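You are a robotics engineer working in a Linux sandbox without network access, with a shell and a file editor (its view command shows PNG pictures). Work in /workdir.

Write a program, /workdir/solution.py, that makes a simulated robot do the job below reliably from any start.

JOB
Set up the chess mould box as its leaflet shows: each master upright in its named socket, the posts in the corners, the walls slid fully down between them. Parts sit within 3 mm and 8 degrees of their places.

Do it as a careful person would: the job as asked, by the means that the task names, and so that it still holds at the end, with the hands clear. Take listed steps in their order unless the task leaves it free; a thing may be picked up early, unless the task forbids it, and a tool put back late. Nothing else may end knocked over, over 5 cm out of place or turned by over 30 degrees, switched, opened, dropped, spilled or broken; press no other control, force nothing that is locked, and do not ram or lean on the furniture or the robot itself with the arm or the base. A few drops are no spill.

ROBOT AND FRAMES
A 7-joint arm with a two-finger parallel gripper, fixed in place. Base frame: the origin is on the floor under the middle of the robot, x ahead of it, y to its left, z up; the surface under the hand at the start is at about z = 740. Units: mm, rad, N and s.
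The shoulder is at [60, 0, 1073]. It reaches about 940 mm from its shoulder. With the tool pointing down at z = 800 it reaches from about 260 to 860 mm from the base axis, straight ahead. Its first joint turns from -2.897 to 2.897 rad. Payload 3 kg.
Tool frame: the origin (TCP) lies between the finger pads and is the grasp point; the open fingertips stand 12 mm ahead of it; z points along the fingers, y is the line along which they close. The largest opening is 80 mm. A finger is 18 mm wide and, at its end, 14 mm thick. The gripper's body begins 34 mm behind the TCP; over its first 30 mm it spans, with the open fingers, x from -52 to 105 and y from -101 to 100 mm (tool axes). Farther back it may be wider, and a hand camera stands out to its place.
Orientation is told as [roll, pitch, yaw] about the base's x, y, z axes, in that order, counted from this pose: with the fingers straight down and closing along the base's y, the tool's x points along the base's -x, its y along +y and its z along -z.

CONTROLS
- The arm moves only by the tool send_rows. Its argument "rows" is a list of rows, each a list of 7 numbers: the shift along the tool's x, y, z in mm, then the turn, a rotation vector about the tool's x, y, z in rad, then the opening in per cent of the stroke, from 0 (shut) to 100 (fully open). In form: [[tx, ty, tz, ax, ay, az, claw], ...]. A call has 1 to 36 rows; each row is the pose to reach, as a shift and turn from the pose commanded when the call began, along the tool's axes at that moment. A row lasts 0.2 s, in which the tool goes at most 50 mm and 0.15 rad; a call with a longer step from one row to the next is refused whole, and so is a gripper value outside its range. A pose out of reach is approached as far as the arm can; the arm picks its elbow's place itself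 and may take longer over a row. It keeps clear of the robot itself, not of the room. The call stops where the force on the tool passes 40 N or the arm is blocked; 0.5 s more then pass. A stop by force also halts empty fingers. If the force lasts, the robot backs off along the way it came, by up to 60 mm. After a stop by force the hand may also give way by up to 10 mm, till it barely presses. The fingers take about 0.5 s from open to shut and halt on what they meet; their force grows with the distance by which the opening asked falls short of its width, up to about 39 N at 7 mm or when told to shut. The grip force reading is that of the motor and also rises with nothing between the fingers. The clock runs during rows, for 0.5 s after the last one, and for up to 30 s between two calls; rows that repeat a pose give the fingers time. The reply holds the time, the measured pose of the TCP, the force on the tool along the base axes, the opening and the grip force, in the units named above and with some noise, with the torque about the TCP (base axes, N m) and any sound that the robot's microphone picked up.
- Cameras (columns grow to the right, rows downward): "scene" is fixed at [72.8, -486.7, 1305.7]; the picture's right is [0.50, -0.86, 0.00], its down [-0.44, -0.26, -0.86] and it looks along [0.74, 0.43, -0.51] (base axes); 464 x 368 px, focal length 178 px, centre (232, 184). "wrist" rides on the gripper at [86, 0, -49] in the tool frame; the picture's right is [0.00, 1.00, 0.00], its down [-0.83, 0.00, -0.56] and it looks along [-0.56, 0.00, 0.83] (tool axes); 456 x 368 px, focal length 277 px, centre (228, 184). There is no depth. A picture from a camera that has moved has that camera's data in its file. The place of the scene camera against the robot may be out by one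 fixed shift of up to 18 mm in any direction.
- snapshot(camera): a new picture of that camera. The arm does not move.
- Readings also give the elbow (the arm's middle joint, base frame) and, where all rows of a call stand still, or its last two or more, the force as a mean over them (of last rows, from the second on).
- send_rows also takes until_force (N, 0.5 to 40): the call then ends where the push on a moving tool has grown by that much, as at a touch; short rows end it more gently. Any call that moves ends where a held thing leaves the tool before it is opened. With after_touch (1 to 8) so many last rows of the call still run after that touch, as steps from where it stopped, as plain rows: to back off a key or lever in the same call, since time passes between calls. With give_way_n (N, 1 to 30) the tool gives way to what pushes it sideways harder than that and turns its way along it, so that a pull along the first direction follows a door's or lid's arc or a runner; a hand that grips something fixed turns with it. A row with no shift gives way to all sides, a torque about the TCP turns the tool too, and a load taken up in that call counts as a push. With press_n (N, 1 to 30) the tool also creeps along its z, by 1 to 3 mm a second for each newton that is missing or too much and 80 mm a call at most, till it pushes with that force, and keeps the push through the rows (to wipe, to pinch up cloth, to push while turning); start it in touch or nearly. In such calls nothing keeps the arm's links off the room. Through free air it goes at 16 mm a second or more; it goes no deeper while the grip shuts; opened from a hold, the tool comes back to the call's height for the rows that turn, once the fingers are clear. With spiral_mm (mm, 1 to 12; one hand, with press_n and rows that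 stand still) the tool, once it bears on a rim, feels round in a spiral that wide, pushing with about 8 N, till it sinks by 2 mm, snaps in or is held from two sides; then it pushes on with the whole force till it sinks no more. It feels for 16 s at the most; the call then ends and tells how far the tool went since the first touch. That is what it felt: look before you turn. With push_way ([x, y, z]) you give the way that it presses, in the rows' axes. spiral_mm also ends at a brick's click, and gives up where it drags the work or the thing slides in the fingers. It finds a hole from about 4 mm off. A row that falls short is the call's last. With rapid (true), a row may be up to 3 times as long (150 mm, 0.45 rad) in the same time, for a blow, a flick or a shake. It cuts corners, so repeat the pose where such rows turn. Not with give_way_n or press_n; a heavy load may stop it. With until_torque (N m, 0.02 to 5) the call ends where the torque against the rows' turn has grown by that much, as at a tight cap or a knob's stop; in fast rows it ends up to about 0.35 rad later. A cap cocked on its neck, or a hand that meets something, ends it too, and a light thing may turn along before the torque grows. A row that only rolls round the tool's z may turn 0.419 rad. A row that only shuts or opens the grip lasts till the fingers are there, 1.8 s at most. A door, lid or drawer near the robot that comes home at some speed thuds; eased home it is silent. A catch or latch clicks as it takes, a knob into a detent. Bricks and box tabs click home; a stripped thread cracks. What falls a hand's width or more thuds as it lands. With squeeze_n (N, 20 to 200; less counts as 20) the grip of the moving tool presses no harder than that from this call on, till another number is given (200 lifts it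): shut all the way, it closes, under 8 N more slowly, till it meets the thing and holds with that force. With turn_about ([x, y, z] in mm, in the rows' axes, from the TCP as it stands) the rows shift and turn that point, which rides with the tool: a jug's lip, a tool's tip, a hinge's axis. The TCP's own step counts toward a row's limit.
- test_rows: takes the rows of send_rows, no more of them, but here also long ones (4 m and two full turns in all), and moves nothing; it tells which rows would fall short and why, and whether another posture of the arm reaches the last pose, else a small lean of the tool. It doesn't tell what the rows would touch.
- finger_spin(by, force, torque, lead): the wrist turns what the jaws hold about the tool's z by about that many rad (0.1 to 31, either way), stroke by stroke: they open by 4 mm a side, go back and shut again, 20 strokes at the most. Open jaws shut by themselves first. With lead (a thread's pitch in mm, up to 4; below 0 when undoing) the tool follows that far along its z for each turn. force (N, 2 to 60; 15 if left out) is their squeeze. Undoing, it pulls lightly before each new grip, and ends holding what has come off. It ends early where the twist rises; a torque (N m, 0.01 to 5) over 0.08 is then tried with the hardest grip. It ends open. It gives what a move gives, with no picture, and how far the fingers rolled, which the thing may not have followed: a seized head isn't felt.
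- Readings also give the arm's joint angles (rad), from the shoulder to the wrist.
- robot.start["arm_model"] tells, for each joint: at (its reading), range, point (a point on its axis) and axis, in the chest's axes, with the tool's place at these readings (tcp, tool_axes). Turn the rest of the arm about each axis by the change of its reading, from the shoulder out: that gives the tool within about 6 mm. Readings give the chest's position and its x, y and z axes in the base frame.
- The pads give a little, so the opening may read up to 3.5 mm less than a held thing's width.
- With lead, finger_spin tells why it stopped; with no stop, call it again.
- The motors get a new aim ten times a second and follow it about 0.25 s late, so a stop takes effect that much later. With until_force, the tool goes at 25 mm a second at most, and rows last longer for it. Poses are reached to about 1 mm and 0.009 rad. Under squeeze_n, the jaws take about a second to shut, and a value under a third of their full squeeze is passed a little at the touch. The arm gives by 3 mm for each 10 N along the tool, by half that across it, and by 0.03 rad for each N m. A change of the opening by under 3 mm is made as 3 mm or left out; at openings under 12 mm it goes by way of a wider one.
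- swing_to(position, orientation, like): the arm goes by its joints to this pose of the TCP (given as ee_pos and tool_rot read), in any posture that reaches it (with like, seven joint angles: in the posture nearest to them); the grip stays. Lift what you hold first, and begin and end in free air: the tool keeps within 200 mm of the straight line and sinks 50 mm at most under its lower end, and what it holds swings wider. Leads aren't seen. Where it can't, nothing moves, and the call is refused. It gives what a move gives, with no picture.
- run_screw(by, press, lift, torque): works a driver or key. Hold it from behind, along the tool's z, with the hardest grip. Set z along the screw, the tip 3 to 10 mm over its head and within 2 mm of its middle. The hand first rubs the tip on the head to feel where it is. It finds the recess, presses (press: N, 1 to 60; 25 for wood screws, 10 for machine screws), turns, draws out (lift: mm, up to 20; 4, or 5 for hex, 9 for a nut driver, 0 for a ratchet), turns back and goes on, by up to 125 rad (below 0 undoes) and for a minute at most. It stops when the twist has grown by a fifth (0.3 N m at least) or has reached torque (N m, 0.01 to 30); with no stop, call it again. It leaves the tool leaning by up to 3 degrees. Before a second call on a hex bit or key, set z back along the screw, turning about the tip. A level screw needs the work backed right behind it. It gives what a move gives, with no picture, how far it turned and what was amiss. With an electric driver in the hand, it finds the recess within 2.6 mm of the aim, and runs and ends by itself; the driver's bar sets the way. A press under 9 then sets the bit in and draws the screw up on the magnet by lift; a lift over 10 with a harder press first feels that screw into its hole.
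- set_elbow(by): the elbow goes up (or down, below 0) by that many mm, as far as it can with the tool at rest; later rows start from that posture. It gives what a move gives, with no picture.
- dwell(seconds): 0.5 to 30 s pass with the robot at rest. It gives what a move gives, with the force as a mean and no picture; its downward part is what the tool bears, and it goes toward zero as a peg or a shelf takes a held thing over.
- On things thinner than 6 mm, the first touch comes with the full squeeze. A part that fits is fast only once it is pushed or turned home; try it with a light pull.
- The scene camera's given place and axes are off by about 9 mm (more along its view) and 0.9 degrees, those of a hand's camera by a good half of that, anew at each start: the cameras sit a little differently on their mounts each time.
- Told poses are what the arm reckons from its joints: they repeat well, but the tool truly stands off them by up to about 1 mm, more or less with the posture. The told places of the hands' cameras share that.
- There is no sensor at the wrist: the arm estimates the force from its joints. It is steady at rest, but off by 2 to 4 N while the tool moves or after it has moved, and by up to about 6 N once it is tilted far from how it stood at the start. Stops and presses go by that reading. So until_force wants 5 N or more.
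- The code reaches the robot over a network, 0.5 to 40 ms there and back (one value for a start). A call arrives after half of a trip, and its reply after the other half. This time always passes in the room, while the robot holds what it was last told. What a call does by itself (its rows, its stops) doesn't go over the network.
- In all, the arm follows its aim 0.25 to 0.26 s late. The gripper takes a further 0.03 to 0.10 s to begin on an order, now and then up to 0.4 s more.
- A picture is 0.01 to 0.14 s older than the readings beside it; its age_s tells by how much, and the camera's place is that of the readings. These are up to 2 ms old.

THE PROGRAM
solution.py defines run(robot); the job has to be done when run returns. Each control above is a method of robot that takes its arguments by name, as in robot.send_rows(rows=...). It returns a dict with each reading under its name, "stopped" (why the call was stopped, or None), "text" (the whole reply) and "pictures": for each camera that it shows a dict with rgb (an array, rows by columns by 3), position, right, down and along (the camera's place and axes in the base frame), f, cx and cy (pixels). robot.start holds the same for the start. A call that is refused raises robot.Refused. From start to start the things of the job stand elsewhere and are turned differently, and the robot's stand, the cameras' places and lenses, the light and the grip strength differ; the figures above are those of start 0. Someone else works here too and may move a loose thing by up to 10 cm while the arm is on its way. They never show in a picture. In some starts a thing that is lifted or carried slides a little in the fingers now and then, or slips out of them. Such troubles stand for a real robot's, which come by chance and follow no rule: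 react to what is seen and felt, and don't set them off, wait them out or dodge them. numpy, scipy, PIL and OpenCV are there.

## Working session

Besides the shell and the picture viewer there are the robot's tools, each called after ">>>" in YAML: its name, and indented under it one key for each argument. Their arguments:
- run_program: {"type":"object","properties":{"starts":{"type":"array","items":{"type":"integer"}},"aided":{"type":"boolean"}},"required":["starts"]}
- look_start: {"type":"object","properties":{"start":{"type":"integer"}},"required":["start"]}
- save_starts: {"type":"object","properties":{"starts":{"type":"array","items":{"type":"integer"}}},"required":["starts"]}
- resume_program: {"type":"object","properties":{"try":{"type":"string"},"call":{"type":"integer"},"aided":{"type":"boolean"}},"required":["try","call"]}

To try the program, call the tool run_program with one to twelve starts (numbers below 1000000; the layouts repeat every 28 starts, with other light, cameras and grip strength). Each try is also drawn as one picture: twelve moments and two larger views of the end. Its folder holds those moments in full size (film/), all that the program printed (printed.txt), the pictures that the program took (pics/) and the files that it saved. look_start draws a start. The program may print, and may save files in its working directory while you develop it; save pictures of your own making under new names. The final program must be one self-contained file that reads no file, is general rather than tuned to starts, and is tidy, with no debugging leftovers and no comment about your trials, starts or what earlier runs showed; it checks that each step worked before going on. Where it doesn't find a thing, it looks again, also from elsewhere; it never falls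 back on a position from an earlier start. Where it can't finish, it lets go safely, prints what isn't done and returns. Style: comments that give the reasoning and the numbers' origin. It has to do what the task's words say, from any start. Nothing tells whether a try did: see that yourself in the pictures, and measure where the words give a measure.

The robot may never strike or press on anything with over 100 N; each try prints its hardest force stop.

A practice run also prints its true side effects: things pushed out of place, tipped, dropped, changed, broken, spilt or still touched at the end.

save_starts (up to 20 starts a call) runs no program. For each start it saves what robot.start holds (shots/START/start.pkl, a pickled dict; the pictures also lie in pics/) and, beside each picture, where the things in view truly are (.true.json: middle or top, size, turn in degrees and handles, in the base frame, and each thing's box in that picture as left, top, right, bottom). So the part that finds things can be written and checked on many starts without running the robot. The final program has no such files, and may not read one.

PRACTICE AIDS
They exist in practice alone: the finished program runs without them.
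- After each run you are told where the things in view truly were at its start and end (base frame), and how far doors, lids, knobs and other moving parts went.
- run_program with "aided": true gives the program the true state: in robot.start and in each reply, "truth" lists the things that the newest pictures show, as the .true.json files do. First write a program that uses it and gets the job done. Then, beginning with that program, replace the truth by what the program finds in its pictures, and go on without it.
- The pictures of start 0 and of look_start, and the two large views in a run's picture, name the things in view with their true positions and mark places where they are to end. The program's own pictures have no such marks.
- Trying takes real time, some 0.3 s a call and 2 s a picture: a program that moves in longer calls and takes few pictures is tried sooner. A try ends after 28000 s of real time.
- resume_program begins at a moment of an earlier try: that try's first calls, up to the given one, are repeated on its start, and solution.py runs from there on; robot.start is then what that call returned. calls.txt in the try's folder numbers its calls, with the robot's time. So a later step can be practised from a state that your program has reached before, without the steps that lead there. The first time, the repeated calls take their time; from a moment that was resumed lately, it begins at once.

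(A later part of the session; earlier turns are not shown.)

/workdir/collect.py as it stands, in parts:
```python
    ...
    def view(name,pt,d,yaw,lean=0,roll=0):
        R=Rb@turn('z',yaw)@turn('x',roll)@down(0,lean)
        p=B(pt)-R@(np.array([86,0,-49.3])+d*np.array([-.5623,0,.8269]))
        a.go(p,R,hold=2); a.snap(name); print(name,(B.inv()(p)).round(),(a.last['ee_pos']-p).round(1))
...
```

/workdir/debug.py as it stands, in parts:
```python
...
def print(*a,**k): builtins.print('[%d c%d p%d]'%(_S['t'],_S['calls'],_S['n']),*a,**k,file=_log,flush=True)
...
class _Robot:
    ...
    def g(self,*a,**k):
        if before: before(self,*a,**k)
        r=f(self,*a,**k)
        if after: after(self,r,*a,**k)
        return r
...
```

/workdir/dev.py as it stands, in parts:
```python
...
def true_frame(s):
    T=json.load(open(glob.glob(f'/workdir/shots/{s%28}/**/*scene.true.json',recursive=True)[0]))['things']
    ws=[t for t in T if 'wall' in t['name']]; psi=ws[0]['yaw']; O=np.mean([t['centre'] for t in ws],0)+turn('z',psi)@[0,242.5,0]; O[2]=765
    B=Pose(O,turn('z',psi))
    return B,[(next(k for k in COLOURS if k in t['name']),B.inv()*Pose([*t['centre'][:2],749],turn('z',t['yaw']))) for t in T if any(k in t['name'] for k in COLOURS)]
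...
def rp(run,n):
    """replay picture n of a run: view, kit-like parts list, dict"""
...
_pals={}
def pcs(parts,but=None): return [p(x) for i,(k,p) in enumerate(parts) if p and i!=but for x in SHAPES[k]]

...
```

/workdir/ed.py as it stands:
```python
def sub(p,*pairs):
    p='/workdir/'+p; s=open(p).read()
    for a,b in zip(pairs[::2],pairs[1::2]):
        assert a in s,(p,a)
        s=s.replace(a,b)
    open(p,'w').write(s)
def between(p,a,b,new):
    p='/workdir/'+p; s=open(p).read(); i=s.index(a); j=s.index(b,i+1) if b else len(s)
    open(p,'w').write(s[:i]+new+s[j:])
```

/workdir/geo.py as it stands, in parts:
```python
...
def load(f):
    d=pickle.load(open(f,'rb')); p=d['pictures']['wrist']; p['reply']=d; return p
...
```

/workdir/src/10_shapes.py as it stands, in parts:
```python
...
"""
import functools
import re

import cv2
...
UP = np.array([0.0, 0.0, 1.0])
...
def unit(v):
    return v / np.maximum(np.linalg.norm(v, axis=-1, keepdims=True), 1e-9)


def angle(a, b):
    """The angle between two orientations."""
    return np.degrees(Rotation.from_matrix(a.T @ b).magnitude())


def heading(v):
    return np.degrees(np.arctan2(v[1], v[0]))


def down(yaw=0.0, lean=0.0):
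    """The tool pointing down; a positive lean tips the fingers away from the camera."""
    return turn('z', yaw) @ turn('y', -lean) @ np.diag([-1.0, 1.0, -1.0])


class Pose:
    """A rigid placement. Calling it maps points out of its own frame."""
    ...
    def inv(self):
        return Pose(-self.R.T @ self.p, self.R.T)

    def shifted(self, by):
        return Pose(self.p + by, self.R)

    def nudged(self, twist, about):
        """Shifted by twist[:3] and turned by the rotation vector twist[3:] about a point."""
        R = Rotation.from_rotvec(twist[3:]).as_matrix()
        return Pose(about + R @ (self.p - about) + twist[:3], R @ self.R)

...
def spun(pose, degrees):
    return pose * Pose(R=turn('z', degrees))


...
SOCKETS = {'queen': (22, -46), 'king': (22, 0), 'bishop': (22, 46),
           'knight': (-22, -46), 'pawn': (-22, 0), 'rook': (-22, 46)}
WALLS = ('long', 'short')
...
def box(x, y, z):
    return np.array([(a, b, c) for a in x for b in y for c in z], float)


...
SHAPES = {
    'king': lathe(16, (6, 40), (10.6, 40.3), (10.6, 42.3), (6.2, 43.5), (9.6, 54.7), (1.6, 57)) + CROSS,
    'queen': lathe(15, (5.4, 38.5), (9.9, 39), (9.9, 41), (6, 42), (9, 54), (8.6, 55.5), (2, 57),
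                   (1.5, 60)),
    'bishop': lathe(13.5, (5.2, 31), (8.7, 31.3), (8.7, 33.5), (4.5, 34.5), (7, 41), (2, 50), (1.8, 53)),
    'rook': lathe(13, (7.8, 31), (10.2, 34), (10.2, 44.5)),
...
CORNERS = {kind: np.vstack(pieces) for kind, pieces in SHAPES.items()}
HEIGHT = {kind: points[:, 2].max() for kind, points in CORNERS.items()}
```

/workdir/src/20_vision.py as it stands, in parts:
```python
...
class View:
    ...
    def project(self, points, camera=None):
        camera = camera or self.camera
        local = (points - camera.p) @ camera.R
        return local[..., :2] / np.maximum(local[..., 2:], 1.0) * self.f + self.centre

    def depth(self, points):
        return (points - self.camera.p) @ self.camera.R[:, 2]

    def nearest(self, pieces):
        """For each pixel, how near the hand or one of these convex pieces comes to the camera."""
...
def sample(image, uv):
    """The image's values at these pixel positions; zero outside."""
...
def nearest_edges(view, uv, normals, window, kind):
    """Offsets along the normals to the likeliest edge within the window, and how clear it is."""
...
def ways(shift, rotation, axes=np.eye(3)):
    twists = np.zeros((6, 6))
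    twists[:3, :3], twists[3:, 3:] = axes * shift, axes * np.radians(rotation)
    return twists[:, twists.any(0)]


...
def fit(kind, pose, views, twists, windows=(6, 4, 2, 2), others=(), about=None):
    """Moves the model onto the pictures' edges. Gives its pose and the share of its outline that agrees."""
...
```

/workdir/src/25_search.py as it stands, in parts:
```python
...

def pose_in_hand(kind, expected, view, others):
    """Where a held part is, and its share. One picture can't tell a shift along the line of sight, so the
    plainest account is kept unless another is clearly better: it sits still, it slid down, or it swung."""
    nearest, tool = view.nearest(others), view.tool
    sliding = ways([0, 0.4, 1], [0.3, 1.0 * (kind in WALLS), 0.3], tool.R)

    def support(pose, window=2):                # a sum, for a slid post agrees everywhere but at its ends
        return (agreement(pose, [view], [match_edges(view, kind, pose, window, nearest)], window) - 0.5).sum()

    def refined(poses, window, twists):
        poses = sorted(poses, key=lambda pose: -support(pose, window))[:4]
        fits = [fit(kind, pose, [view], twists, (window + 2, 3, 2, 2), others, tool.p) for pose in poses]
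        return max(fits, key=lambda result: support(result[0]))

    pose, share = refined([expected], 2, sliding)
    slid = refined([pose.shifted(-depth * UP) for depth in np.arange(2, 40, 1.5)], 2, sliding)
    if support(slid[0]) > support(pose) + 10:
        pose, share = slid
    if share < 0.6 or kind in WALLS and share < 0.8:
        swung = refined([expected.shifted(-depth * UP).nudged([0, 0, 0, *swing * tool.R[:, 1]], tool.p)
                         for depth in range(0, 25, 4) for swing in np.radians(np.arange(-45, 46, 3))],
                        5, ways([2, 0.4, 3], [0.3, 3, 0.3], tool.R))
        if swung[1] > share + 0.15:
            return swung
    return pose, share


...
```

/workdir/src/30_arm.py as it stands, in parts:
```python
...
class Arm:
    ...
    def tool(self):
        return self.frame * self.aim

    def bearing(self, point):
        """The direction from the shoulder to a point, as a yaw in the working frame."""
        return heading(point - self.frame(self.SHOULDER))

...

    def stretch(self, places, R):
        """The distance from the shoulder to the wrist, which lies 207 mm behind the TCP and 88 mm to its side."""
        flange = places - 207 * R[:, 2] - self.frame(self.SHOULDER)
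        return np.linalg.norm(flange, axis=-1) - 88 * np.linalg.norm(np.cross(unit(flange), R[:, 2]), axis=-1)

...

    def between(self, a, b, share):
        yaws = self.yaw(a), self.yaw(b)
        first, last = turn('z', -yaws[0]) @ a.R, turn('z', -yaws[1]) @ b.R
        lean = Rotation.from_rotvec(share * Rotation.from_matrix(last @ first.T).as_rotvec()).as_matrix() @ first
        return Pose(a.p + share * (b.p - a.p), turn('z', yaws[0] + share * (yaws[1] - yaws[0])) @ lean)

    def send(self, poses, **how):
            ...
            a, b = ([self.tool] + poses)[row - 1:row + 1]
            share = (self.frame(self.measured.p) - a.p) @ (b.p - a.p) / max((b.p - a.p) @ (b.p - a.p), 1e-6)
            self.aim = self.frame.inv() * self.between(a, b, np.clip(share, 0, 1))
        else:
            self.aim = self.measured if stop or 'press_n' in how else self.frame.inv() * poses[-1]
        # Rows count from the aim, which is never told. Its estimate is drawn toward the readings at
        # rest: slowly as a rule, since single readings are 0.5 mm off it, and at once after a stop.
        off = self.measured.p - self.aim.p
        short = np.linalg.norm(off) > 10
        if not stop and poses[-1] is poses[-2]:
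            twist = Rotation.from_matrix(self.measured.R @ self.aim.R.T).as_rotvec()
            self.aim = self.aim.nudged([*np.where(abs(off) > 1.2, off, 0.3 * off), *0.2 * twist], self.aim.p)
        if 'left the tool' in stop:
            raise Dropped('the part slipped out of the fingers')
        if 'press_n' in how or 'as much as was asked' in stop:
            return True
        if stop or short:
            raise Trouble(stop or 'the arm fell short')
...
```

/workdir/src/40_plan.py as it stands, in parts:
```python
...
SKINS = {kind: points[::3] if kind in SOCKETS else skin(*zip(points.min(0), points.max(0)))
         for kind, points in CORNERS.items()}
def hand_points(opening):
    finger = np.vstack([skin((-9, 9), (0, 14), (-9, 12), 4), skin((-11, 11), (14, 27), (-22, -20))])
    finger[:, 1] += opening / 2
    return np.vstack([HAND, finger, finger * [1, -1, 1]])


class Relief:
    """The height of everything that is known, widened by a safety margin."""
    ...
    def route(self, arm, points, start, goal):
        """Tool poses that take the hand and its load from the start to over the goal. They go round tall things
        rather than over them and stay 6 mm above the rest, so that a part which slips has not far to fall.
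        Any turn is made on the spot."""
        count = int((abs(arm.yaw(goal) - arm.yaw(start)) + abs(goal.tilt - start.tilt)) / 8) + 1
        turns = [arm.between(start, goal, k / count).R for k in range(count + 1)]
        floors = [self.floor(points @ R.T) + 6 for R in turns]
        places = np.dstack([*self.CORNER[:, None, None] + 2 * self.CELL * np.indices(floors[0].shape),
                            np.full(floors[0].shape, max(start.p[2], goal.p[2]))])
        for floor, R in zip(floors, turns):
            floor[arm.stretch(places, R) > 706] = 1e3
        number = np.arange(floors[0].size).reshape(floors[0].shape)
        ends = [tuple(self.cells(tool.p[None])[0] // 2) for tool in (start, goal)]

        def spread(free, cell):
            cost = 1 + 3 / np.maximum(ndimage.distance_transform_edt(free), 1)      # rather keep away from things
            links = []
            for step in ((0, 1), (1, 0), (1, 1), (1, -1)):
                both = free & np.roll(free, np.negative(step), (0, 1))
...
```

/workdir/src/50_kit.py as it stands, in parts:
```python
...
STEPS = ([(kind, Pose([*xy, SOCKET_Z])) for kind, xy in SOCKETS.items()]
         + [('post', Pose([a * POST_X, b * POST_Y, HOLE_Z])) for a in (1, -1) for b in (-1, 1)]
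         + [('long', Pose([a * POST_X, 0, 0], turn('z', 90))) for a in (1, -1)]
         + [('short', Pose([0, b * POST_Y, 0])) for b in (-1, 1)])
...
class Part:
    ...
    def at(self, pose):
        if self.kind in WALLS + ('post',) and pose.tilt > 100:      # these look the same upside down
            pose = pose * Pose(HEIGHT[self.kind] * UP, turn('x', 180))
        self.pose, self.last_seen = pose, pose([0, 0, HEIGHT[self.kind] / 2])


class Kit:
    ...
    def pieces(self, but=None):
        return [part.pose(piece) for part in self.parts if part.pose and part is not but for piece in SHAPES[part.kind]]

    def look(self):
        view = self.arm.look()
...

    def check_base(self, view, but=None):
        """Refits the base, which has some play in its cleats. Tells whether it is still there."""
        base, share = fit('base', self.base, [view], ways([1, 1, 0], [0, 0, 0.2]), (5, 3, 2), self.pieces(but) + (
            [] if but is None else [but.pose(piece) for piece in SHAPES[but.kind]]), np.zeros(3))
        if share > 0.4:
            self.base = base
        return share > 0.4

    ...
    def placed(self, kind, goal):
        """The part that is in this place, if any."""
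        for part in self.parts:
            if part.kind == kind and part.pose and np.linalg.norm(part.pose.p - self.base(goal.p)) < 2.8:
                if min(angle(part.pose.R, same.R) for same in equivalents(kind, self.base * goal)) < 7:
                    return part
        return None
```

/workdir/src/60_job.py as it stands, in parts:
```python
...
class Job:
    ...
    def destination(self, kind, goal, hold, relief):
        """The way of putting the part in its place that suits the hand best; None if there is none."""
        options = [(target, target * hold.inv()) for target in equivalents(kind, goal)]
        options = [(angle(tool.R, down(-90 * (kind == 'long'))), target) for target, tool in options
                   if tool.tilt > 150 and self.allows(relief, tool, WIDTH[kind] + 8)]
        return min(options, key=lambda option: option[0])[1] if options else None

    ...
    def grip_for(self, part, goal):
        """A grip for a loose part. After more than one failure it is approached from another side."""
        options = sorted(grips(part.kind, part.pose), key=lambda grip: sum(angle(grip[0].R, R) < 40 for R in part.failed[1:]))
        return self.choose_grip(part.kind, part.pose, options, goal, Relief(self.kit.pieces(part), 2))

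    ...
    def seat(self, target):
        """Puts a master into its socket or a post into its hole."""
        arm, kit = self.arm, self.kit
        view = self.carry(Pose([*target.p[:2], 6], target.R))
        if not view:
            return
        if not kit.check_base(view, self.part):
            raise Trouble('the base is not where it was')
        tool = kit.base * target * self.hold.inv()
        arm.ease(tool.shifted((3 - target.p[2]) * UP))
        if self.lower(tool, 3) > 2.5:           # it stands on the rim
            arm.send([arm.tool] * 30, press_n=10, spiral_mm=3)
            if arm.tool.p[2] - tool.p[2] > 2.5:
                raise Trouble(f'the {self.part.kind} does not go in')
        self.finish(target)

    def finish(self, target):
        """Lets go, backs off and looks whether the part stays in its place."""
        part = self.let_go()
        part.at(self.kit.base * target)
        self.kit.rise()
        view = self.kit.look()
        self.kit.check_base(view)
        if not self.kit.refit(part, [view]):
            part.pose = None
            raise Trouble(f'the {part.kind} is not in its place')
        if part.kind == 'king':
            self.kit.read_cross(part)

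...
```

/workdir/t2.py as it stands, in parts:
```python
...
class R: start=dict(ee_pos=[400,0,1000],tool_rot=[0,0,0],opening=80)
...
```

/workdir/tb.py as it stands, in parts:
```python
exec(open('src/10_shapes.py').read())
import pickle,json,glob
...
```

View /workdir/v/a.png

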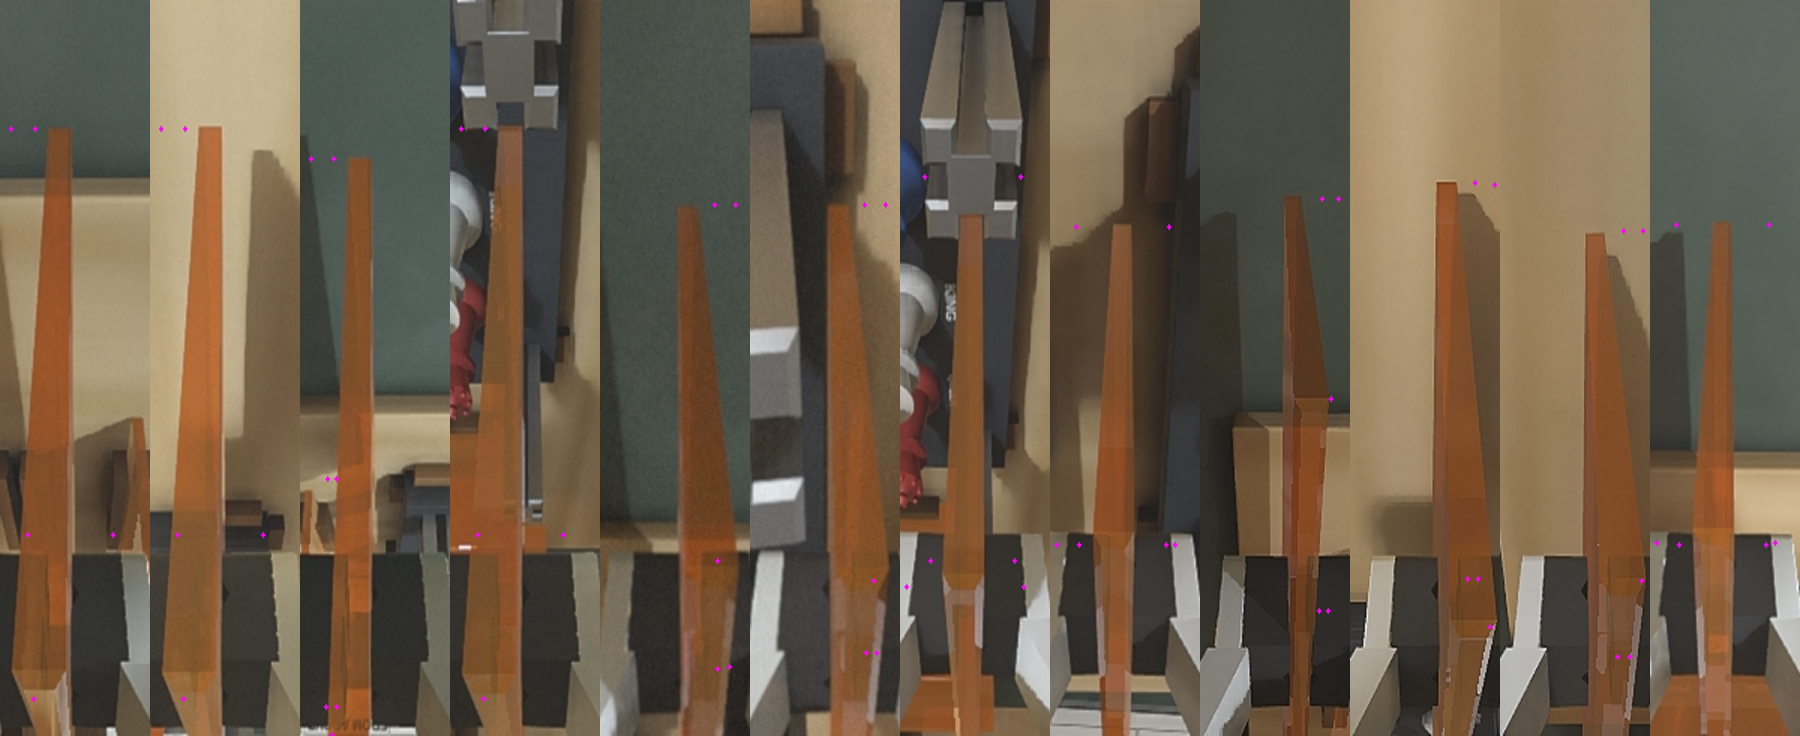

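```bash
cd /workdir && cat > q.py <<'E'
from dev import *
def foot_offset(view,kind,pose,window):
    near=np.sign((view.camera.p-pose.p)@pose.R[:,0])
    x=near*CORNERS[kind][:,0].max()
    pts=pose([(x,y,0) for y in np.linspace(-1.4,1.4,5)])
    uv=view.project(pts); step=view.project(pts+near*pose.R[:,0])-uv
    off,merit=nearest_edges(view,uv,unit(step),window,kind)
    return np.median(off),np.median(merit),np.linalg.norm(step[0]),np.ptp(off)
for dd in sorted(glob.glob('runs/01[56]*')):
  last=None
  for f in sorted(glob.glob(dd+'/p*.pkl')):
    n=int(f[-7:-4]); d=pickle.load(open(f,'rb'))
    if d['held'] is None or d['parts'][d['held']][0] not in WALLS: continue
    v,parts,d=rp(dd[5:],n); k=parts[d['held']][0]; e=v.tool*Pose(*d['hold'])
    key=tuple(d['hold'][0].round(2))
    o,m,s,p=foot_offset(v,k,e,12)
    if key!=last: print('\n',dd[5:],n,k,'%.1f px/mm:'%s,end=' ')
    last=key
    print('%.1f%s'%(o,'' if m>.4 and p<2 else '(%.1f,%.0f,z%.0f)'%(m,p,e.p[2])),end=' ')
E
python3 q.py | cut -c1-330; grep -h "cross" runs/01[3-6]*/log.txt | sed 's/.*true-est//' | tr '\n' ' '; grep -h "lower left" runs/016*/log.txt | awk '{printf "%s ",$NF}'
```

```text
 015_start14 115 long 2.5 px/mm: -0.0 -0.1 -0.1 -0.1 -0.2 0.1 0.1 0.1 -0.4(0.2,0,z6) -0.3(0.3,0,z6) -0.2(0.4,1,z-9) 6.7(0.2,9,z-9) 0.4 0.3 0.3 0.4 
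 015_start14 136 long 2.5 px/mm: -2.1 -2.1 -2.1 -2.3(0.4,0,z7) -2.5(0.3,0,z7) -2.4(0.3,0,z-10) 9.8(0.2,0,z-10) -1.9 -2.0 -1.9 
 015_start14 151 long 2.5 px/mm: -0.9 -0.7 -0.7 -2.0 -0.7(0.4,0,z8) -7.1 10.9(0.2,9,z-10) -0.4 -0.4 -0.4 -0.4 
 015_start14 167 long 2.6 px/mm: -5.1 
 015_start14 168 long 2.5 px/mm: -0.0 -0.0 -0.0 -1.7 0.0 -3.8 -10.0 0.1 0.1 0.1 0.1 
 015_start14 184 long 2.5 px/mm: -0.9 -1.0 -0.6 -0.9 -0.8 -0.8 -0.8 -0.7 -0.9 -0.5 -0.6 -0.6 -1.2 -0.5(0.3,0,z75) -9.1(0.1,0,z61) 
 015_start14 199 long 3.0 px/mm: -6.2 
 015_start14 200 long 3.0 px/mm: -0.2 
 015_start14 201 long 3.0 px/mm: -0.0 -0.2 -0.2 
 015_start14 209 long 2.5 px/mm: -0.8 -0.9 -0.5 -0.7 -0.5 -0.8 -0.8 
 015_start2 126 long 2.7 px/mm: -0.1 -0.1 0.1 -0.1 -0.0 -0.1 0.1 -0.1 0.0 -0.0 0.1 0.1 0.2 0.2 0.1 0.4 
 015_start2 142 long 2.6 px/mm: 0.1 0.1 0.2 0.3 0.6 0.4 0.7 0.5 -6.2(0.1,4,z55) 10.2(0.1,1,z88) -3.3(0.1,7,z88) 
 015_start2 153 long 3.2 px/mm: -3.5(0.0,16,z31) 0.2(0.0,11,z39) 
 015_start2 172 long 2.9 px/mm: -0.0 -0.0 -0.3 -0.0 -0.1 
 015_start2 181 long 2.9 px/mm: -1.1 -0.8 -0.8 
 015_start2 184 long 2.8 px/mm: 0.3 0.4 -0.1 -0.1 
 016_start13 143 long 3.1 px/mm: 0.1 0.1 0.1 0.1 0.0 -0.0 0.0 0.1 0.3 0.4 0.4 0.4 0.6 0.7 0.7 1.0 0.9 0.9 0.9 1.0 0.9 0.9 1.1 1.1 1.2 1.2 1.3 1.2 8.8(0.3,0,z60) 
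 016_start13 175 long 2.7 px/mm: -0.7 
 016_start13 176 long 2.6 px/mm: 0.0 0.2 0.3 0.3 0.4 0.3 0.3 0.3 0.3 0.4 0.3 0.4 0.7 0.7 
 016_start13 192 long 3.3 px/mm: 0.5 
 016_start13 193 long 3.3 px/mm: -3.5 
 016_start13 194 long 3.2 px/mm: -0.1 -0.1 
 016_start13 198 long 3.2 px/mm: 0.0 
 016_start13 199 long 3.2 px/mm: -2.7 -2.7 
 016_start13 203 long 3.2 px/mm: 0.0 0.0 0.1 0.1 0.2 0.2 0.3 
 016_start2 134 long 2.8 px/mm: -5.5 
 016_start2 135 long 2.8 px/mm: 0.0 -0.4 -0.3 -0.2(0.4,0,z-10) -0.3(0.3,0,z-10) -0.3(0.4,0,z2) -0.3 -0.1(0.4,0,z2) -0.1 -0.1 -0.2 -0.4 -0.6 -0.5 -0.4 
 016_start2 152 long 2.7 px/mm: -3.4 
 016_start2 153 long 2.7 px/mm: 0.1 
 016_start2 156 long 2.8 px/mm: -3.3 
 016_start2 157 long 2.7 px/mm: -0.0 -0.1 
 016_start2 161 long 2.7 px/mm: -0.1 -0.1 -0.4 -0.2 -0.0 -0.0 0.1 0.0 0.0 0.5 0.3 0.4 -2.8 -8.0(0.0,16,z60) 
 016_start2 178 long 2.9 px/mm: -0.1 -0.0 -0.1 -0.1 -0.1 -0.0 0.1 0.3 0.4 0.0 0.2 0.1 0.5 0.5 -0.1 -2.2(0.0,11,z60) 
 016_start2 194 long 2.9 px/mm: -1.6 -1.8 
 016_start21 124 long 2.5 px/mm: -2.3 
 016_start21 125 long 2.5 px/mm: 4.3(0.1,4,z2) 
 016_start21 126 long 2.2 px/mm: 2.0 1.9(0.3,0,z2) 1.9(0.2,0,z2) 1.9(0.3,0,z-10) 1.9(0.3,0,z-10) 1.9(0.3,0,z-9) 1.9 
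 016_start21 135 long 2.7 px/mm: 0.6 0.7 0.8 0.9 0.9 0.9 0.9 0.9 0.8 0.9 0.8 0.9 1.0 1.0 1.0 1.0 1.0 1.0 1.0 1.0 1.0 1.0 1.0 1.0 0.9 1.0 10.7(0.3,0,z60) 
 016_start21 165 long 2.5 px/mm: -1.5 -1.6 -1.5 -1.5 -1.5 -1.3 -1.2 -1.2 -1.2 -1.3 -1.2 -1.1 -1.0 -1.0 -0.9 12.0(0.2,0,z60) 
 016_start21 184 short 2.5 px/mm: -1.7 -1.8 -1.7 -1.7 -1.7 -3.6 11.5(0.1,0,z60) 
 016_start21 194 short 2.5 px/mm: -2.5 -2.6 -2.8 -2.5 -2.5 -2.5 -2.5 -2.5 -2.5 -2.6 -2.5 -2.5 -2.5 -2.5 -2.5 -2.7 0.7(0.0,10,z60) 
 016_start4 126 long 2.6 px/mm: 0.7 0.7 0.7 0.7 0.7 0.7 0.7 0.8 0.9 0.9 0.9 1.0 0.8 0.8 0.9 1.0 1.0 1.0 1.0 1.0 1.3 1.4 1.5 1.0 9.5(0.2,0,z61) 
 016_start4 154 long 2.0 px/mm: 1.8 1.8 1.8 1.8 1.9 2.1 2.0 2.3 2.3 2.5 2.6 2.5 2.7 2.6 2.8 
 016_start4 169 long 2.0 px/mm: 0.6 0.5 0.5 
 016_start4 174 long 2.4 px/mm: 1.2 1.2 1.2 1.3 1.3 1.0 6.6(0.0,23,z61) 
 016_start4 184 short 2.4 px/mm: 0.8 1.0 1.1 1.1 1.2 -0.3 2.9(0.0,9,z60) 
 016_start4 194 short 2.4 px/mm: 1.4 1.3 1.3 1.4 1.4 1.4 1.4 1.4 1.4 1.4 1.4 1.4 1.4 1.6 1.5 1.4 -11.7 
 [ 0.1  0.2 -0.5] y0 t0)  [-0.   0.3 -0.6] y-2 t0)  [ 0.1  0.1 -0.4] y-175 t0)  [ 0.6 -0.2 -0.6] y-178 t0)  [-0.  -0.6 -0.2] y-1 t0)  [-0.3 -0.5 -0.1] y0 t0)  [0.  0.2 0.5] y0 t0)  [-0.4  0.1 -0.2] y0 t0)  [-0.4  0.3 -0.2] y1 t0)  [ 0.1 -0.4 -0.3] y2 t0)  [ 0.1 -0.9 -0.2] y-5 t0)  [ 0.4 -1.  -0.2] y179 t0)  [0.1 0.9 0.2] y178 t0)  [0.3 0.7 0. ] y2 t0)  [ 0.3  1.  -0.5] y-2 t0)  [ 0.2  0.8 -0.7] y179 t0) -0.7 4.2 5.0 0.1 0.1 7.4 4.4 4.4 -0.1 -0.3 -0.5 11.2 1.1 -0.3 -1.4 -0.4 -5.7 0.2 0.3 0.1 0.0 -0.3 0.5 2.3 -0.2 0.1 -0.0 0.5 4.7 1.4 1.1 -0.0 -1.0 -0.2 -0.1 -0.1 -0.1 -0.1 0.0 10.5 10.8 -0.3 -0.4 -2.5 0.5 0.4 0.0 0.1 -0.2 0.0 0.1 -0.5 4.7 4.5 13.2 -0.4 -0.4 -0.2 0.4 -0.6 -0.2 0.1 0.3 
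```

```bash
cd /workdir && cat > e.py <<'E'
from ed import *
sub('src/10_shapes.py','''HEIGHT = {kind: points[:, 2].max() for kind, points in CORNERS.items()}
''','''HEIGHT = {kind: points[:, 2].max() for kind, points in CORNERS.items()}


def blocks(points):
    """The box round these points, cut so small that one depth will do for each piece."""
    cuts = [np.linspace(a, b, int((b - a) / 26) + 2) for a, b in zip(points.min(0), points.max(0))]
    return [box(*spans) for spans in itertools.product(*(zip(cut, cut[1:]) for cut in cuts))]


# The parts as things that hide others or stand in the way.
SOLIDS = {kind: SHAPES[kind] if kind in SOCKETS else blocks(CORNERS[kind]) for kind in SHAPES}
''','import functools\n','import functools\nimport itertools\n')
sub('src/50_kit.py','''for piece in SHAPES[part.kind]]

    def look''','''for piece in SOLIDS[part.kind]]

    def look''','''(5, 3, 2), self.pieces(but) + (
            [] if but is None else [but.pose(piece) for piece in SHAPES[but.kind]]), np.zeros(3))''','''(5, 3, 2), self.pieces(), np.zeros(3))''',
'def check_base(self, view, but=None):','def check_base(self, view):')
sub('src/60_job.py','kit.check_base(view, self.part)','kit.check_base(view)')
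sub('dev.py','for x in SHAPES[k]]','for x in SOLIDS[k]]')
sub('src/25_search.py','''def pose_in_hand(''','''def foot_shift(kind, pose, view, window, others):
    """The hand's camera sees a held wall edge-on, so all that shows sharply is where its foot ends. Gives the
    shift along the wall that brings the model's foot to that edge; None if there is none within the window."""
    toward = np.sign((view.camera.p - pose.p) @ pose.R[:, 0]) * pose.R[:, 0]
    points = pose([(0, y, 0) for y in np.linspace(-1.4, 1.4, 5)]) + CORNERS[kind][:, 0].max() * toward
    uv = view.project(points)
    step = view.project(points + toward) - uv
    offset, merit = nearest_edges(view, uv, unit(step), window, kind)
    hidden = sample(view.nearest(others), uv) < view.depth(points) - 3
    if hidden.any() or np.median(merit) < 0.15 or np.ptp(offset) > 2:
        return None
    return toward * np.median(offset) / np.linalg.norm(step[2])


def pose_in_hand(''')
E
python3 e.py; cat > q.py <<'E'
from dev import *
for dd in sorted(glob.glob('runs/01[56]*')):
  last=None
  for f in sorted(glob.glob(dd+'/p*.pkl')):
    n=int(f[-7:-4]); d=pickle.load(open(f,'rb'))
    if d['held'] is None or d['parts'][d['held']][0] not in WALLS: continue
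    v,parts,d=rp(dd[5:],n); k=parts[d['held']][0]; e=v.tool*Pose(*d['hold']); O=pcs(parts,d['held'])
    key=tuple(d['hold'][0].round(2))
    if key!=last:
        s=foot_shift(k,e,v,12,O); print('\n',dd[5:],n,k,s is not None and '%.1f'%np.linalg.norm(s),end=' ')
        hold=v.tool.inv()*e.shifted(0 if s is None else s)
    last=key; e=v.tool*hold
    if foot_shift(k,e,v,3,O) is not None: print('.',end=''); continue
    p,q=pose_in_hand(k,e,v,O); foot=CORNERS[k][CORNERS[k][:,2]<1]; mv=np.linalg.norm(p(foot)-e(foot),axis=1).max()
    print(' [%d z%.0f mv%.1f q%.2f]'%(n,e.p[2],mv,q),end='')
print()
for run in ('016_start4','016_start21'):
  for n in range(200,222):
    try: v,parts,d=rp(run,n)
    except: break
    if d['held'] is not None or np.linalg.norm(v.camera.p)<250: continue
    parts=[(k,Pose(*d['base'])*g) for k,g in STEPS]
    print(run,n,' '.join('%.2f/%.2f'%tuple(fit(k,p.shifted(h*UP),[v],ways([.2,.2,.2],0),(2,2),pcs(parts,i))[1] for h in (0,10)) for i,(k,p) in enumerate(parts) if k in WALLS))
E
python3 q.py | cut -c1-200
```

```text
 015_start14 115 long 0.0 ........... [126 z-9 mv1.5 q1.00]....
 015_start14 136 long 0.8 ...... [142 z-10 mv1.9 q0.99]...
 015_start14 151 long 0.4 ... [154 z7 mv1.2 q0.89]. [156 z-10 mv1.2 q0.98] [157 z-10 mv1.2 q0.99]....
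 015_start14 167 long 2.0 .
 015_start14 168 long 0.0 ... [171 z7 mv0.7 q0.94]. [173 z-10 mv1.2 q0.97] [174 z-10 mv1.4 q0.97]....
 015_start14 184 long 0.4 .............. [198 z61 mv41.4 q0.92]
 015_start14 199 long 2.1 .
 015_start14 200 long 0.1 .
 015_start14 201 long 0.0 ...
 015_start14 209 long 0.3 .......
 015_start2 126 long 0.0 ................
 015_start2 142 long 0.0 ........ [150 z55 mv45.1 q0.97] [151 z88 mv45.1 q0.97] [152 z88 mv43.0 q0.98]
 015_start2 153 long False  [153 z31 mv0.2 q0.82] [154 z39 mv0.8 q0.82]
 015_start2 172 long 0.0 .....
 015_start2 181 long 0.4 ...
 015_start2 184 long 0.1 ....
 016_start13 143 long 0.0 ............................ [171 z60 mv1.6 q0.82]
 016_start13 175 long 0.3 .
 016_start13 176 long 0.0 ..............
 016_start13 192 long 0.1 .
 016_start13 193 long 1.1 .
 016_start13 194 long 0.0 ..
 016_start13 198 long 0.0 .
 016_start13 199 long 0.9 ..
 016_start13 203 long 0.0 .......
 016_start2 134 long 2.0 .
 016_start2 135 long 0.0 ...............
 016_start2 152 long 1.3 .
 016_start2 153 long 0.0 .
 016_start2 156 long 1.2 .
 016_start2 157 long 0.0 ..
 016_start2 161 long 0.1 ............ [173 z83 mv2.4 q0.93] [174 z60 mv0.9 q0.92]
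 016_start2 178 long 0.0 ............... [193 z60 mv3.1 q0.90]
 016_start2 194 long 0.5 ..
 016_start21 124 long 0.9 .
 016_start21 125 long False  [125 z2 mv20.2 q0.81]
 016_start21 126 long 0.9 .......
 016_start21 135 long 0.2 .......................... [161 z60 mv1.3 q0.91]
 016_start21 165 long 0.6 ............... [180 z60 mv0.7 q0.78]
 016_start21 184 short 0.7 ...... [190 z60 mv0.8 q0.78]
 016_start21 194 short 1.0 ................ [210 z60 mv0.8 q0.97]
 016_start4 126 long 0.3 ........................ [150 z61 mv1.7 q0.89]
 016_start4 154 long 0.9 ...............
 016_start4 169 long 0.3 ...
 016_start4 174 long 0.5 ...... [180 z61 mv1.2 q0.91]
 016_start4 184 short 0.3 ...... [190 z60 mv2.0 q0.92]
 016_start4 194 short 0.6 ................ [210 z60 mv1.4 q0.85]
016_start4 212 0.77/0.13 0.86/0.31 0.76/0.20 0.70/0.09
016_start4 213 0.79/0.26 0.88/0.82 0.75/0.09 0.83/0.06
016_start4 214 0.74/0.28 0.92/0.85 0.80/0.08 0.74/0.37
016_start4 218 0.76/0.11 0.82/0.39 0.77/0.26 0.75/0.07
016_start4 219 0.87/0.13 0.79/0.35 0.70/0.13 0.90/0.83
016_start4 220 0.81/0.36 0.91/0.88 0.96/0.87 0.86/0.07
016_start4 221 0.73/0.19 0.86/0.74 0.64/0.06 0.82/0.19
016_start21 212 0.86/0.20 0.82/0.39 0.73/0.19 0.66/0.08
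016_start21 213 0.76/0.29 0.75/0.67 0.75/0.10 0.84/0.07
016_start21 214 0.77/0.34 0.87/0.82 0.78/0.15 0.76/0.34
016_start21 217 0.78/0.24 0.79/0.41 0.74/0.24 0.67/0.07
016_start21 218 0.74/0.24 0.84/0.21 0.73/0.20 0.73/0.15
016_start21 219 0.87/0.14 0.71/0.22 0.71/0.11 0.83/0.06
016_start21 220 0.91/0.17 0.68/0.23 0.87/0.08 0.85/0.41
016_start21 221 0.78/0.30 0.82/0.38 0.74/0.18 0.68/0.06
```

```bash
cd /workdir && grep -E " p(19[6-9]|200)\]" runs/015_start14/log.txt | cut -c1-150; grep -E " p(12[3-6])\]" runs/016_start21/log.txt | cut -c1-150;  grep -E " p(14[89]|15[0-4])\]" runs/015_start2/log.txt | cut -c1-150; grep -h "DONE.*knight" runs/01[3-6]*/log.txt | sed 's/.*true-est//' | tr '\n' ' '
```

```text
[792 c479 p196]    hold True q0.97 d[ 0.  -0.5  0.2] at [55. -3. 87.]  (true-est [0.1 0.2 0.6] y0 t3)
[792 c479 p196]    base q0.58 d[0.5 0.8 0. ] [0.  0.3 0. ] y0.1 t0.0
[799 c485 p197]    hold True q0.93 d[-0.  -0.3 -0.2] at [55.  1. 75.]  (true-est [0.  0.9 0.6] y0 t1)
[800 c486 p197]       stop: stopped in row 5: the force on the tool changed by as much as was asked; th [-1.0, 0.6, -2.0] 4.8
[802 c487 p197]       stop: stopped in row 4: the force on the tool changed by as much as was asked; th [-1.2, -0.5, 0.5] 4.8
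[802 c487 p197]    lower left 61.5
[802 c487 p197] the wall does not go down; putting the long down
[802 c488 p198] the long has moved in the fingers
[802 c488 p198]    hold False q0.44 d[-0.2  6.8  6.5] at [56. 18. 56.]  (true-est [-0.1 -1.4  0.3] y0 t19)
[802 c488 p198] SETDOWN [55.9 18.1 55.8] y-89.7 t12.4
[804 c490 p199] the long has moved in the fingers
[804 c490 p199]    hold False q0.45 d[-0.1  6.2  8.4] at [55. 18. 79.]  (true-est [-0.1  0.2 -2.3] y0 t19)
[804 c490 p199] SETDOWN [54.9 18.  78.5] y-89.6 t13.2
[805 c492 p200] the long has moved in the fingers
[805 c492 p200]    hold False q0.68 d[-0.1  9.9  4.8] at [55. 19. 78.]  (true-est [-0.5  0.1 -2.4] y0 t19)
[805 c492 p200] SETDOWN [55.4 18.8 77.8] y-89.7 t14.2
[511 c329 p123]    gripped 4.9 yaw 0 tilt 0 q0.82 d[-0.8 -0.1 -0. ]  (true-est [0.9 0.6 0.6] y0 t0)
[514 c331 p124] the long has moved in the fingers
[514 c331 p124]    hold False q0.91 d[1.1 0.1 4.4] at [   1. -270.    3.]  (true-est [ 0.6  1.4 -0.7] y0 t0)
[514 c331 p124] SETDOWN [   0.7 -269.5    3.4] y0.2 t1.2
[518 c334 p125] the long has moved in the fingers
[518 c334 p125]    hold False q0.81 d[0.  0.4 2.1] at [ -55. -255.  -18.]  (true-est [-0.8  1.3  2.7] y0 t0)
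[518 c334 p125] SETDOWN [ -55.3 -254.7  -18. ] y0.0 t0.9
[521 c336 p126]    hold True q0.98 d[0.1 0.  4.4] at [ -55. -255.    1.]  (true-est [-0.8  0.4  3.4] y0 t0)
[581 c371 p148]    hold True q0.94 d[-0.2  0.3 -0.2] at [55. -3. 84.]  (true-est [0.1 0.3 3. ] y0 t1)
[581 c371 p148]    base q0.59 d[0.2 0.7 0. ] [-0.9  0.3  0. ] y-0.0 t0.0
[587 c377 p149]    hold True q0.92 d[-0.   0.2 -0.1] at [55. -0. 72.]  (true-est [0.3 0.3 2.1] y0 t2)
[589 c378 p149]       stop: stopped in row 5: the force on the tool changed by as much as was asked; th [-0.1, -0.1, 1.1] 4.8
[590 c379 p149]       stop: stopped in row 4: the force on the tool changed by as much as was asked; th [0.5, 1.4, -1.2] 4.8
[590 c379 p149]    lower left 55.5
[590 c379 p149] the wall does not go down; putting the long down
[590 c380 p150]    hold True q0.48 d[-0.3  1.7 -1.2] at [56. -0. 55.]  (true-est [-0.7  9.5 -6.6] y0 t25)
[590 c380 p150] SETDOWN [55.7 -0.1 55.2] y-90.0 t0.9
[593 c382 p151]    hold True q0.34 d[-0.1  0.3  0.1] at [55.  0. 88.]  (true-est [-0.   9.4 -6.8] y0 t25)
[596 c384 p152] the long has moved in the fingers
[596 c384 p152]    hold False q0.45 d[ 0.6  0.7 -0.2] at [107.  52.  67.]  (true-est [-1.5 -3.  19.3] y0 t25)
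[596 c384 p152] SETDOWN [107.4  51.9  66.6] y-89.9 t26.9
[599 c386 p153]    hold True q0.82 d[ 0.  -0.1  0.8] at [108.  52.  31.]  (true-est [-1.6 -3.3 19.2] y0 t25)
[604 c389 p154]    hold True q0.82 d[ 0.2  0.3 -0. ] at [107.  69.  39.]  (true-est [-1.3  6.2 18.1] y0 t2)
[610 c390 p154]    lower left -10.1
[611 c391 p154] SURVEY [108.  68. -16.]
 [ 0.6 -0.6  0. ] y0 t0)  [ 0.1 -0.5  0.1] y0 t0)  [-0.4 -0.8  0.6] y0 t0)  [-0.5  0.   0.5] y0 t0)  [-0.1 -0.8  0.5] y1 t0)  [0.7 1.4 0.7] y0 t0)  [ 0.6  0.4 -0. ] y0 t0) 
```

```bash
cd /workdir && cat > e.py <<'E'
from ed import *
between('src/30_arm.py','    def stretch(self','    def between(self','''    def spans(self, places, R):
        """Can the arm hold the tool like this at these places, without stretching out or straightening its wrist?
        A wrist that passes through straight flips over and then sticks at its stops. From the arm's model: the
        wrist lies 207 mm behind the TCP and 88 mm to its side, the two links are 327 and 393 mm long, and the
        forearm's axis dips 12 degrees under the line from the elbow to the wrist."""
        flange = places - 207 * R[:, 2] - self.frame(self.SHOULDER)
        outward = unit(flange * [1, 1, 0])
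        pitch = np.arctan2(-R[2, 2], outward @ R[:, 2])
        wrist = flange - 88 * unit(np.sin(pitch)[..., None] * outward + np.cos(pitch)[..., None] * UP)
        length = np.linalg.norm(wrist, axis=-1)
        forearm = np.arccos(np.clip((length ** 2 + 393 ** 2 - 327 ** 2) / (2 * 393 * length), -1, 1))
        bend = np.degrees(pitch - forearm + np.arcsin(wrist[..., 2] / length)) - 12
        return np.minimum(700 - length, bend - 10)

    def reaches(self, tool):
        """Within the last joint's range and the arm's span."""
        return -112 < self.yaw(tool) - self.bearing(tool.p) < 195 and self.spans(tool.p, tool.R) > 0

''')
E
python3 e.py; cat t2.py; cat > ik.py <<'E'
from dev import *
from scipy.optimize import least_squares
M=pickle.load(open('shots/13/start.pkl','rb'))['arm_model']
def fk(q):
    T=Pose()
    for a,p,q0,qq in zip(M['axis'],M['point'],M['at'],q):
        T=T*Pose().nudged([0,0,0,*(np.array(a)*(qq-q0))],np.array(p,float))
    return (T*Pose(M['tcp'],np.array(M['tool_axes']).T)).shifted(1073*UP)
def ik(T):
    b=np.arctan2(T.p[1],T.p[0]-60)
    def f(q):
        P=fk(q); return np.r_[P.p-T.p,300*Rotation.from_matrix(P.R.T@T.R).as_rotvec(),30*q[2]]
    r=least_squares(f,[b,.5,0,1.8,0,.7,b-np.radians(heading(T.R[:,1])-90)])
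    return r.x,np.abs(r.fun[:6]).max()
if __name__=='__main__':
  class A(Arm):
    def __init__(s): s.frame=Pose()
  a=A()
  for r in (400,500,600,700,800,880):
    for yaw,lean in ((0,0),(0,15),(0,26),(45,26),(90,26),(180,26)):
        T=Pose([r,0,820],down(yaw,lean)); q,e=ik(T); print(r,yaw,lean,'q5 %.0f q6 %.0f q4 %.0f err %.0f'%(*np.degrees(q[[4,5,3]]),e),'margin %.0f'%a.spans(T.p,T.R))
E
python3 ik.py
```

```text
from dev import *
# offline feasibility of all grips in all layouts
class R: start=dict(ee_pos=[400,0,1000],tool_rot=[0,0,0],opening=80)
for s in range(28):
    B,things=true_frame(s); job=Job(R); job.arm.frame=B.inv(); kit=job.kit
    for k,p in things:
        p=p if k in WALLS else spun(p,90)
        next(q for q in kit.parts if q.kind==k and not q.pose).at(p)
    miss=[q.kind for q in kit.parts if not q.pose]
    out=[]
    for k,goal in STEPS:
        loose=sorted([q for q in kit.parts if q.kind==k and q.pose and not any(q is kit.placed(*st) for st in STEPS)],key=lambda q:np.linalg.norm(q.pose.p))
        if not loose: continue
        g=job.grip_for(loose[0],goal)
        out.append('%s:%s'%(k[:2],'NONE' if not g else '%.0f/%.0f%s'%(job.arm.yaw(g[0]),180-g[0].tilt,'' if g[2] else '!!')))
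        loose[0].at(goal)
    print(s,'%.0f'%heading(B.R[:,0]),' '.join(o for o in out if not o.endswith(':0/0') and not o.endswith(':-0/0')),miss)
400 0 0 q5 0 q6 12 q4 166 err 0 margin 2
400 0 15 q5 0 q6 -14 q4 174 err 0 margin -24
400 0 26 q5 0 q6 -36 q4 176 err 0 margin -46
400 45 26 q5 -73 q6 -26 q4 164 err 0 margin -27
400 90 26 q5 56 q6 32 q4 159 err 0 margin 8
400 180 26 q5 0 q6 48 q4 149 err 0 margin 38
500 0 0 q5 -0 q6 19 q4 148 err 0 margin 9
500 0 15 q5 0 q6 -5 q4 157 err 0 margin -15
500 0 26 q5 0 q6 -24 q4 160 err 0 margin -34
500 45 26 q5 89 q6 17 q4 147 err 0 margin -19
500 90 26 q5 49 q6 35 q4 143 err 0 margin 14
500 180 26 q5 0 q6 56 q4 129 err 0 margin 46
600 0 0 q5 -0 q6 27 q4 129 err 0 margin 18
600 0 15 q5 -0 q6 4 q4 138 err 0 margin -6
600 0 26 q5 0 q6 -14 q4 143 err 0 margin -24
600 45 26 q5 72 q6 18 q4 132 err 0 margin -10
600 90 26 q5 42 q6 41 q4 124 err 0 margin 21
600 180 26 q5 0 q6 65 q4 107 err 0 margin 55
700 0 0 q5 -0 q6 38 q4 106 err 0 margin 28
700 0 15 q5 -0 q6 14 q4 118 err 0 margin 4
700 0 26 q5 -0 q6 -3 q4 123 err 0 margin -13
700 45 26 q5 55 q6 22 q4 114 err 0 margin 0
700 90 26 q5 36 q6 48 q4 103 err 0 margin 31
700 180 26 q5 0 q6 79 q4 77 err 0 margin 48
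800 0 0 q5 -0 q6 51 q4 76 err 0 margin 41
800 0 15 q5 -0 q6 26 q4 92 err 0 margin 16
800 0 26 q5 -0 q6 9 q4 100 err 0 margin -1
800 45 26 q5 40 q6 29 q4 91 err 0 margin 12
800 90 26 q5 31 q6 59 q4 72 err 0 margin 39
800 180 26 q5 -0 q6 99 q4 27 err 21 margin -52
880 0 0 q5 -0 q6 73 q4 27 err 10 margin -33
880 0 15 q5 -0 q6 41 q4 62 err 0 margin 14
880 0 26 q5 -0 q6 21 q4 74 err 0 margin 11
880 45 26 q5 30 q6 40 q4 64 err 0 margin 19
880 90 26 q5 25 q6 76 q4 26 err 14 margin -40
880 180 26 q5 -0 q6 91 q4 27 err 73 margin -132
```

```bash
cd /workdir && cat > e.py <<'E'
from ed import *
sub('src/30_arm.py','return np.minimum(700 - length, bend - 10)','return np.min([700 - length, length - 250, bend - 10], 0)',
'''"""Can the arm hold the tool like this at these places, without stretching out or straightening its wrist?
        A wrist that passes through straight flips over and then sticks at its stops. From the arm's model: the
        wrist lies 207 mm behind the TCP and 88 mm to its side, the two links are 327 and 393 mm long, and the
        forearm's axis dips 12 degrees under the line from the elbow to the wrist."""''',
'''"""Above zero where the arm can hold the tool like this without stretching out or straightening its
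        wrist. A wrist that passes through straight flips over and then sticks at its stops. From the arm's
        model: the wrist lies 207 mm behind the TCP and 88 mm to its side, the two links are 327 and 393 mm
        long, and the forearm's axis dips 12 degrees under the line from the elbow to the wrist."""''',
'''        short = np.linalg.norm(off) > 10
        if not stop and poses[-1] is poses[-2]:''','''        short = np.linalg.norm(off) > 10 or angle(self.measured.R, self.aim.R) > 3
        if short:
            self.aim = self.measured
        elif not stop and poses[-1] is poses[-2]:''')
sub('src/40_plan.py','floor[arm.stretch(places, R) > 706] = 1e3','floor[arm.spans(places, R) < -5] = 1e3')
E
python3 e.py; cat > t2.py <<'E'
from dev import *
# offline feasibility of all grips and routes in all layouts
class R: start=dict(ee_pos=[400,0,1000],tool_rot=[0,0,0],opening=80)
for s in map(int,sys.argv[1:]) if sys.argv[1:] else range(28):
    B,things=true_frame(s); job=Job(R); job.arm.frame=B.inv(); kit=job.kit
    for k,p in things:
        p=p if k in WALLS else spun(p,90)
        next(q for q in kit.parts if q.kind==k and not q.pose).at(p)
    miss=[q.kind for q in kit.parts if not q.pose]
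    out=[]
    for k,goal in STEPS:
        loose=sorted([q for q in kit.parts if q.kind==k and q.pose and not any(q is kit.placed(*st) for st in STEPS)],key=lambda q:np.linalg.norm(q.pose.p))
        if not loose: continue
        part=loose[0]; g=job.grip_for(part,goal)
        o='%s:%s'%(k[:2],'NONE' if not g else '%.0f/%.0f%s'%(job.arm.yaw(g[0]),180-g[0].tilt,'' if g[2] else '!!'))
        if g and g[2] and k in WALLS:
            hold=g[0].inv()*part.pose; t=job.destination(k,goal,hold,Relief(kit.pieces(part),2))
            t=t.shifted(36*unit(t.p*[1,1,0])+3*UP)
            try:
                r=Relief(kit.pieces(part),6).route(job.arm,np.vstack([hand_points(5),hold(SKINS[k])]),g[0],t*hold.inv())
                o+='>%.0f z%.0f L%.0f'%(job.arm.yaw(r[-1]),max((p*hold).p[2] for p in r),sum(np.linalg.norm(a.p-b.p) for a,b in zip(r,r[1:])))
            except Trouble: o+=' NOWAY'
        if k in WALLS or not o.endswith('0/0'): out.append(o)
        part.at(goal)
    print(s,'%.0f %.0f'%(heading(B.R[:,0]),np.hypot(*B.p[:2])),' '.join(o for o in out if o[:2] in('lo','sh') or not o.endswith('/0')),miss or '',flush=True)
E
time python3 t2.py
```

```text
0 0 674 lo:0/0>-90 z2 L990 lo:0/0>-90 z2 L417 sh:0/0>0 z2 L43 sh:0/0>0 z2 L622 
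1 45 715 po:-0/12 lo:0/0>-90 z2 L990 lo:0/0>-90 z2 L417 sh:0/0>0 z2 L43 sh:0/0>0 z2 L622 
2 45 734 lo:0/0>-90 z2 L990 lo:0/10>-90 z2 L408 sh:0/0>0 z2 L43 sh:0/0>0 z2 L622 
3 0 701 lo:0/0>-90 z2 L990 lo:0/10>-90 z2 L407 sh:0/0>0 z2 L43 sh:0/0>0 z2 L622 
4 0 719 lo:0/10>-90 z3 L910 lo:0/22>-90 z2 L444 sh:0/0>0 z2 L43 sh:0/0>0 z2 L622 
5 0 674 lo:0/0>-90 z2 L990 lo:0/0>-90 z2 L417 sh:0/0>0 z2 L43 sh:0/0>0 z2 L622 
6 0 701 lo:0/0>-90 z2 L990 lo:0/10>-90 z2 L407 sh:0/0>0 z2 L43 sh:0/0>0 z2 L622 
7 0 719 lo:0/10>-90 z3 L910 lo:0/22>-90 z2 L444 sh:0/0>0 z2 L43 sh:0/0>0 z2 L622 
8 0 685 lo:0/0>-90 z2 L990 lo:0/0>-90 z2 L417 sh:0/0>0 z2 L43 sh:0/0>0 z2 L622 
9 45 734 lo:0/0>-90 z2 L990 lo:0/10>-90 z2 L408 sh:0/0>0 z2 L43 sh:0/0>0 z2 L622 
10 45 748 lo:0/10>-90 z3 L914 lo:0/15>-90 z2 L412 sh:0/0>0 z2 L43 sh:0/0>0 z2 L622 ['pawn']
11 45 748 lo:0/10>-90 z3 L914 lo:0/15>-90 z2 L412 sh:0/0>0 z2 L43 sh:0/0>0 z2 L622 
12 45 748 lo:0/10>-90 z3 L914 lo:0/15>-90 z2 L412 sh:0/0>0 z2 L43 sh:0/0>0 z2 L622 ['bishop', 'knight', 'pawn', 'rook']
13 45 765 po:90/12 lo:0/15>-90 z2 L1053 lo:0/26>-90 z2 L446 sh:0/0>0 z2 L43 sh:0/10>0 z2 L621 
14 0 674 lo:0/0>-90 z2 L990 lo:0/0>-90 z2 L417 sh:0/0>0 z2 L43 sh:0/0>0 z2 L622 
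15 45 734 lo:0/0>-90 z2 L990 lo:0/10>-90 z2 L408 sh:0/0>0 z2 L43 sh:0/0>0 z2 L622 
16 45 748 lo:0/10>-90 z3 L914 lo:0/15>-90 z2 L412 sh:0/0>0 z2 L43 sh:0/0>0 z2 L622 
17 0 685 lo:0/0>-90 z2 L990 lo:0/0>-90 z2 L417 sh:0/0>0 z2 L43 sh:0/0>0 z2 L622 
18 45 715 po:-0/12 lo:0/0>-90 z2 L990 lo:0/0>-90 z2 L417 sh:0/0>0 z2 L43 sh:0/0>0 z2 L622 
19 45 723 lo:0/0>-90 z2 L990 lo:0/0>-90 z2 L417 sh:0/0>0 z2 L43 sh:0/0>0 z2 L623 
20 0 685 lo:0/0>-90 z2 L990 lo:0/0>-90 z2 L417 sh:0/0>0 z2 L43 sh:0/0>0 z2 L622 
21 0 665 lo:0/0>-90 z2 L990 lo:0/0>-90 z2 L417 sh:0/0>0 z2 L43 sh:0/0>0 z2 L622 
22 45 723 lo:0/0>-90 z2 L990 lo:0/0>-90 z2 L417 sh:0/0>0 z2 L43 sh:0/0>0 z2 L623 
23 0 701 lo:0/0>-90 z2 L990 lo:0/10>-90 z2 L407 sh:0/0>0 z2 L43 sh:0/0>0 z2 L622 
24 0 685 lo:0/0>-90 z2 L990 lo:0/0>-90 z2 L417 sh:0/0>0 z2 L43 sh:0/0>0 z2 L622 
25 0 685 lo:0/0>-90 z2 L990 lo:0/0>-90 z2 L417 sh:0/0>0 z2 L43 sh:0/0>0 z2 L622 
26 0 701 lo:0/0>-90 z2 L990 lo:0/10>-90 z2 L407 sh:0/0>0 z2 L43 sh:0/0>0 z2 L622 
27 45 734 lo:0/0>-90 z2 L990 lo:0/10>-90 z2 L408 sh:0/0>0 z2 L43 sh:0/0>0 z2 L622 
real	1m5.455s
user	1m2.588s
sys	0m3.047s
```

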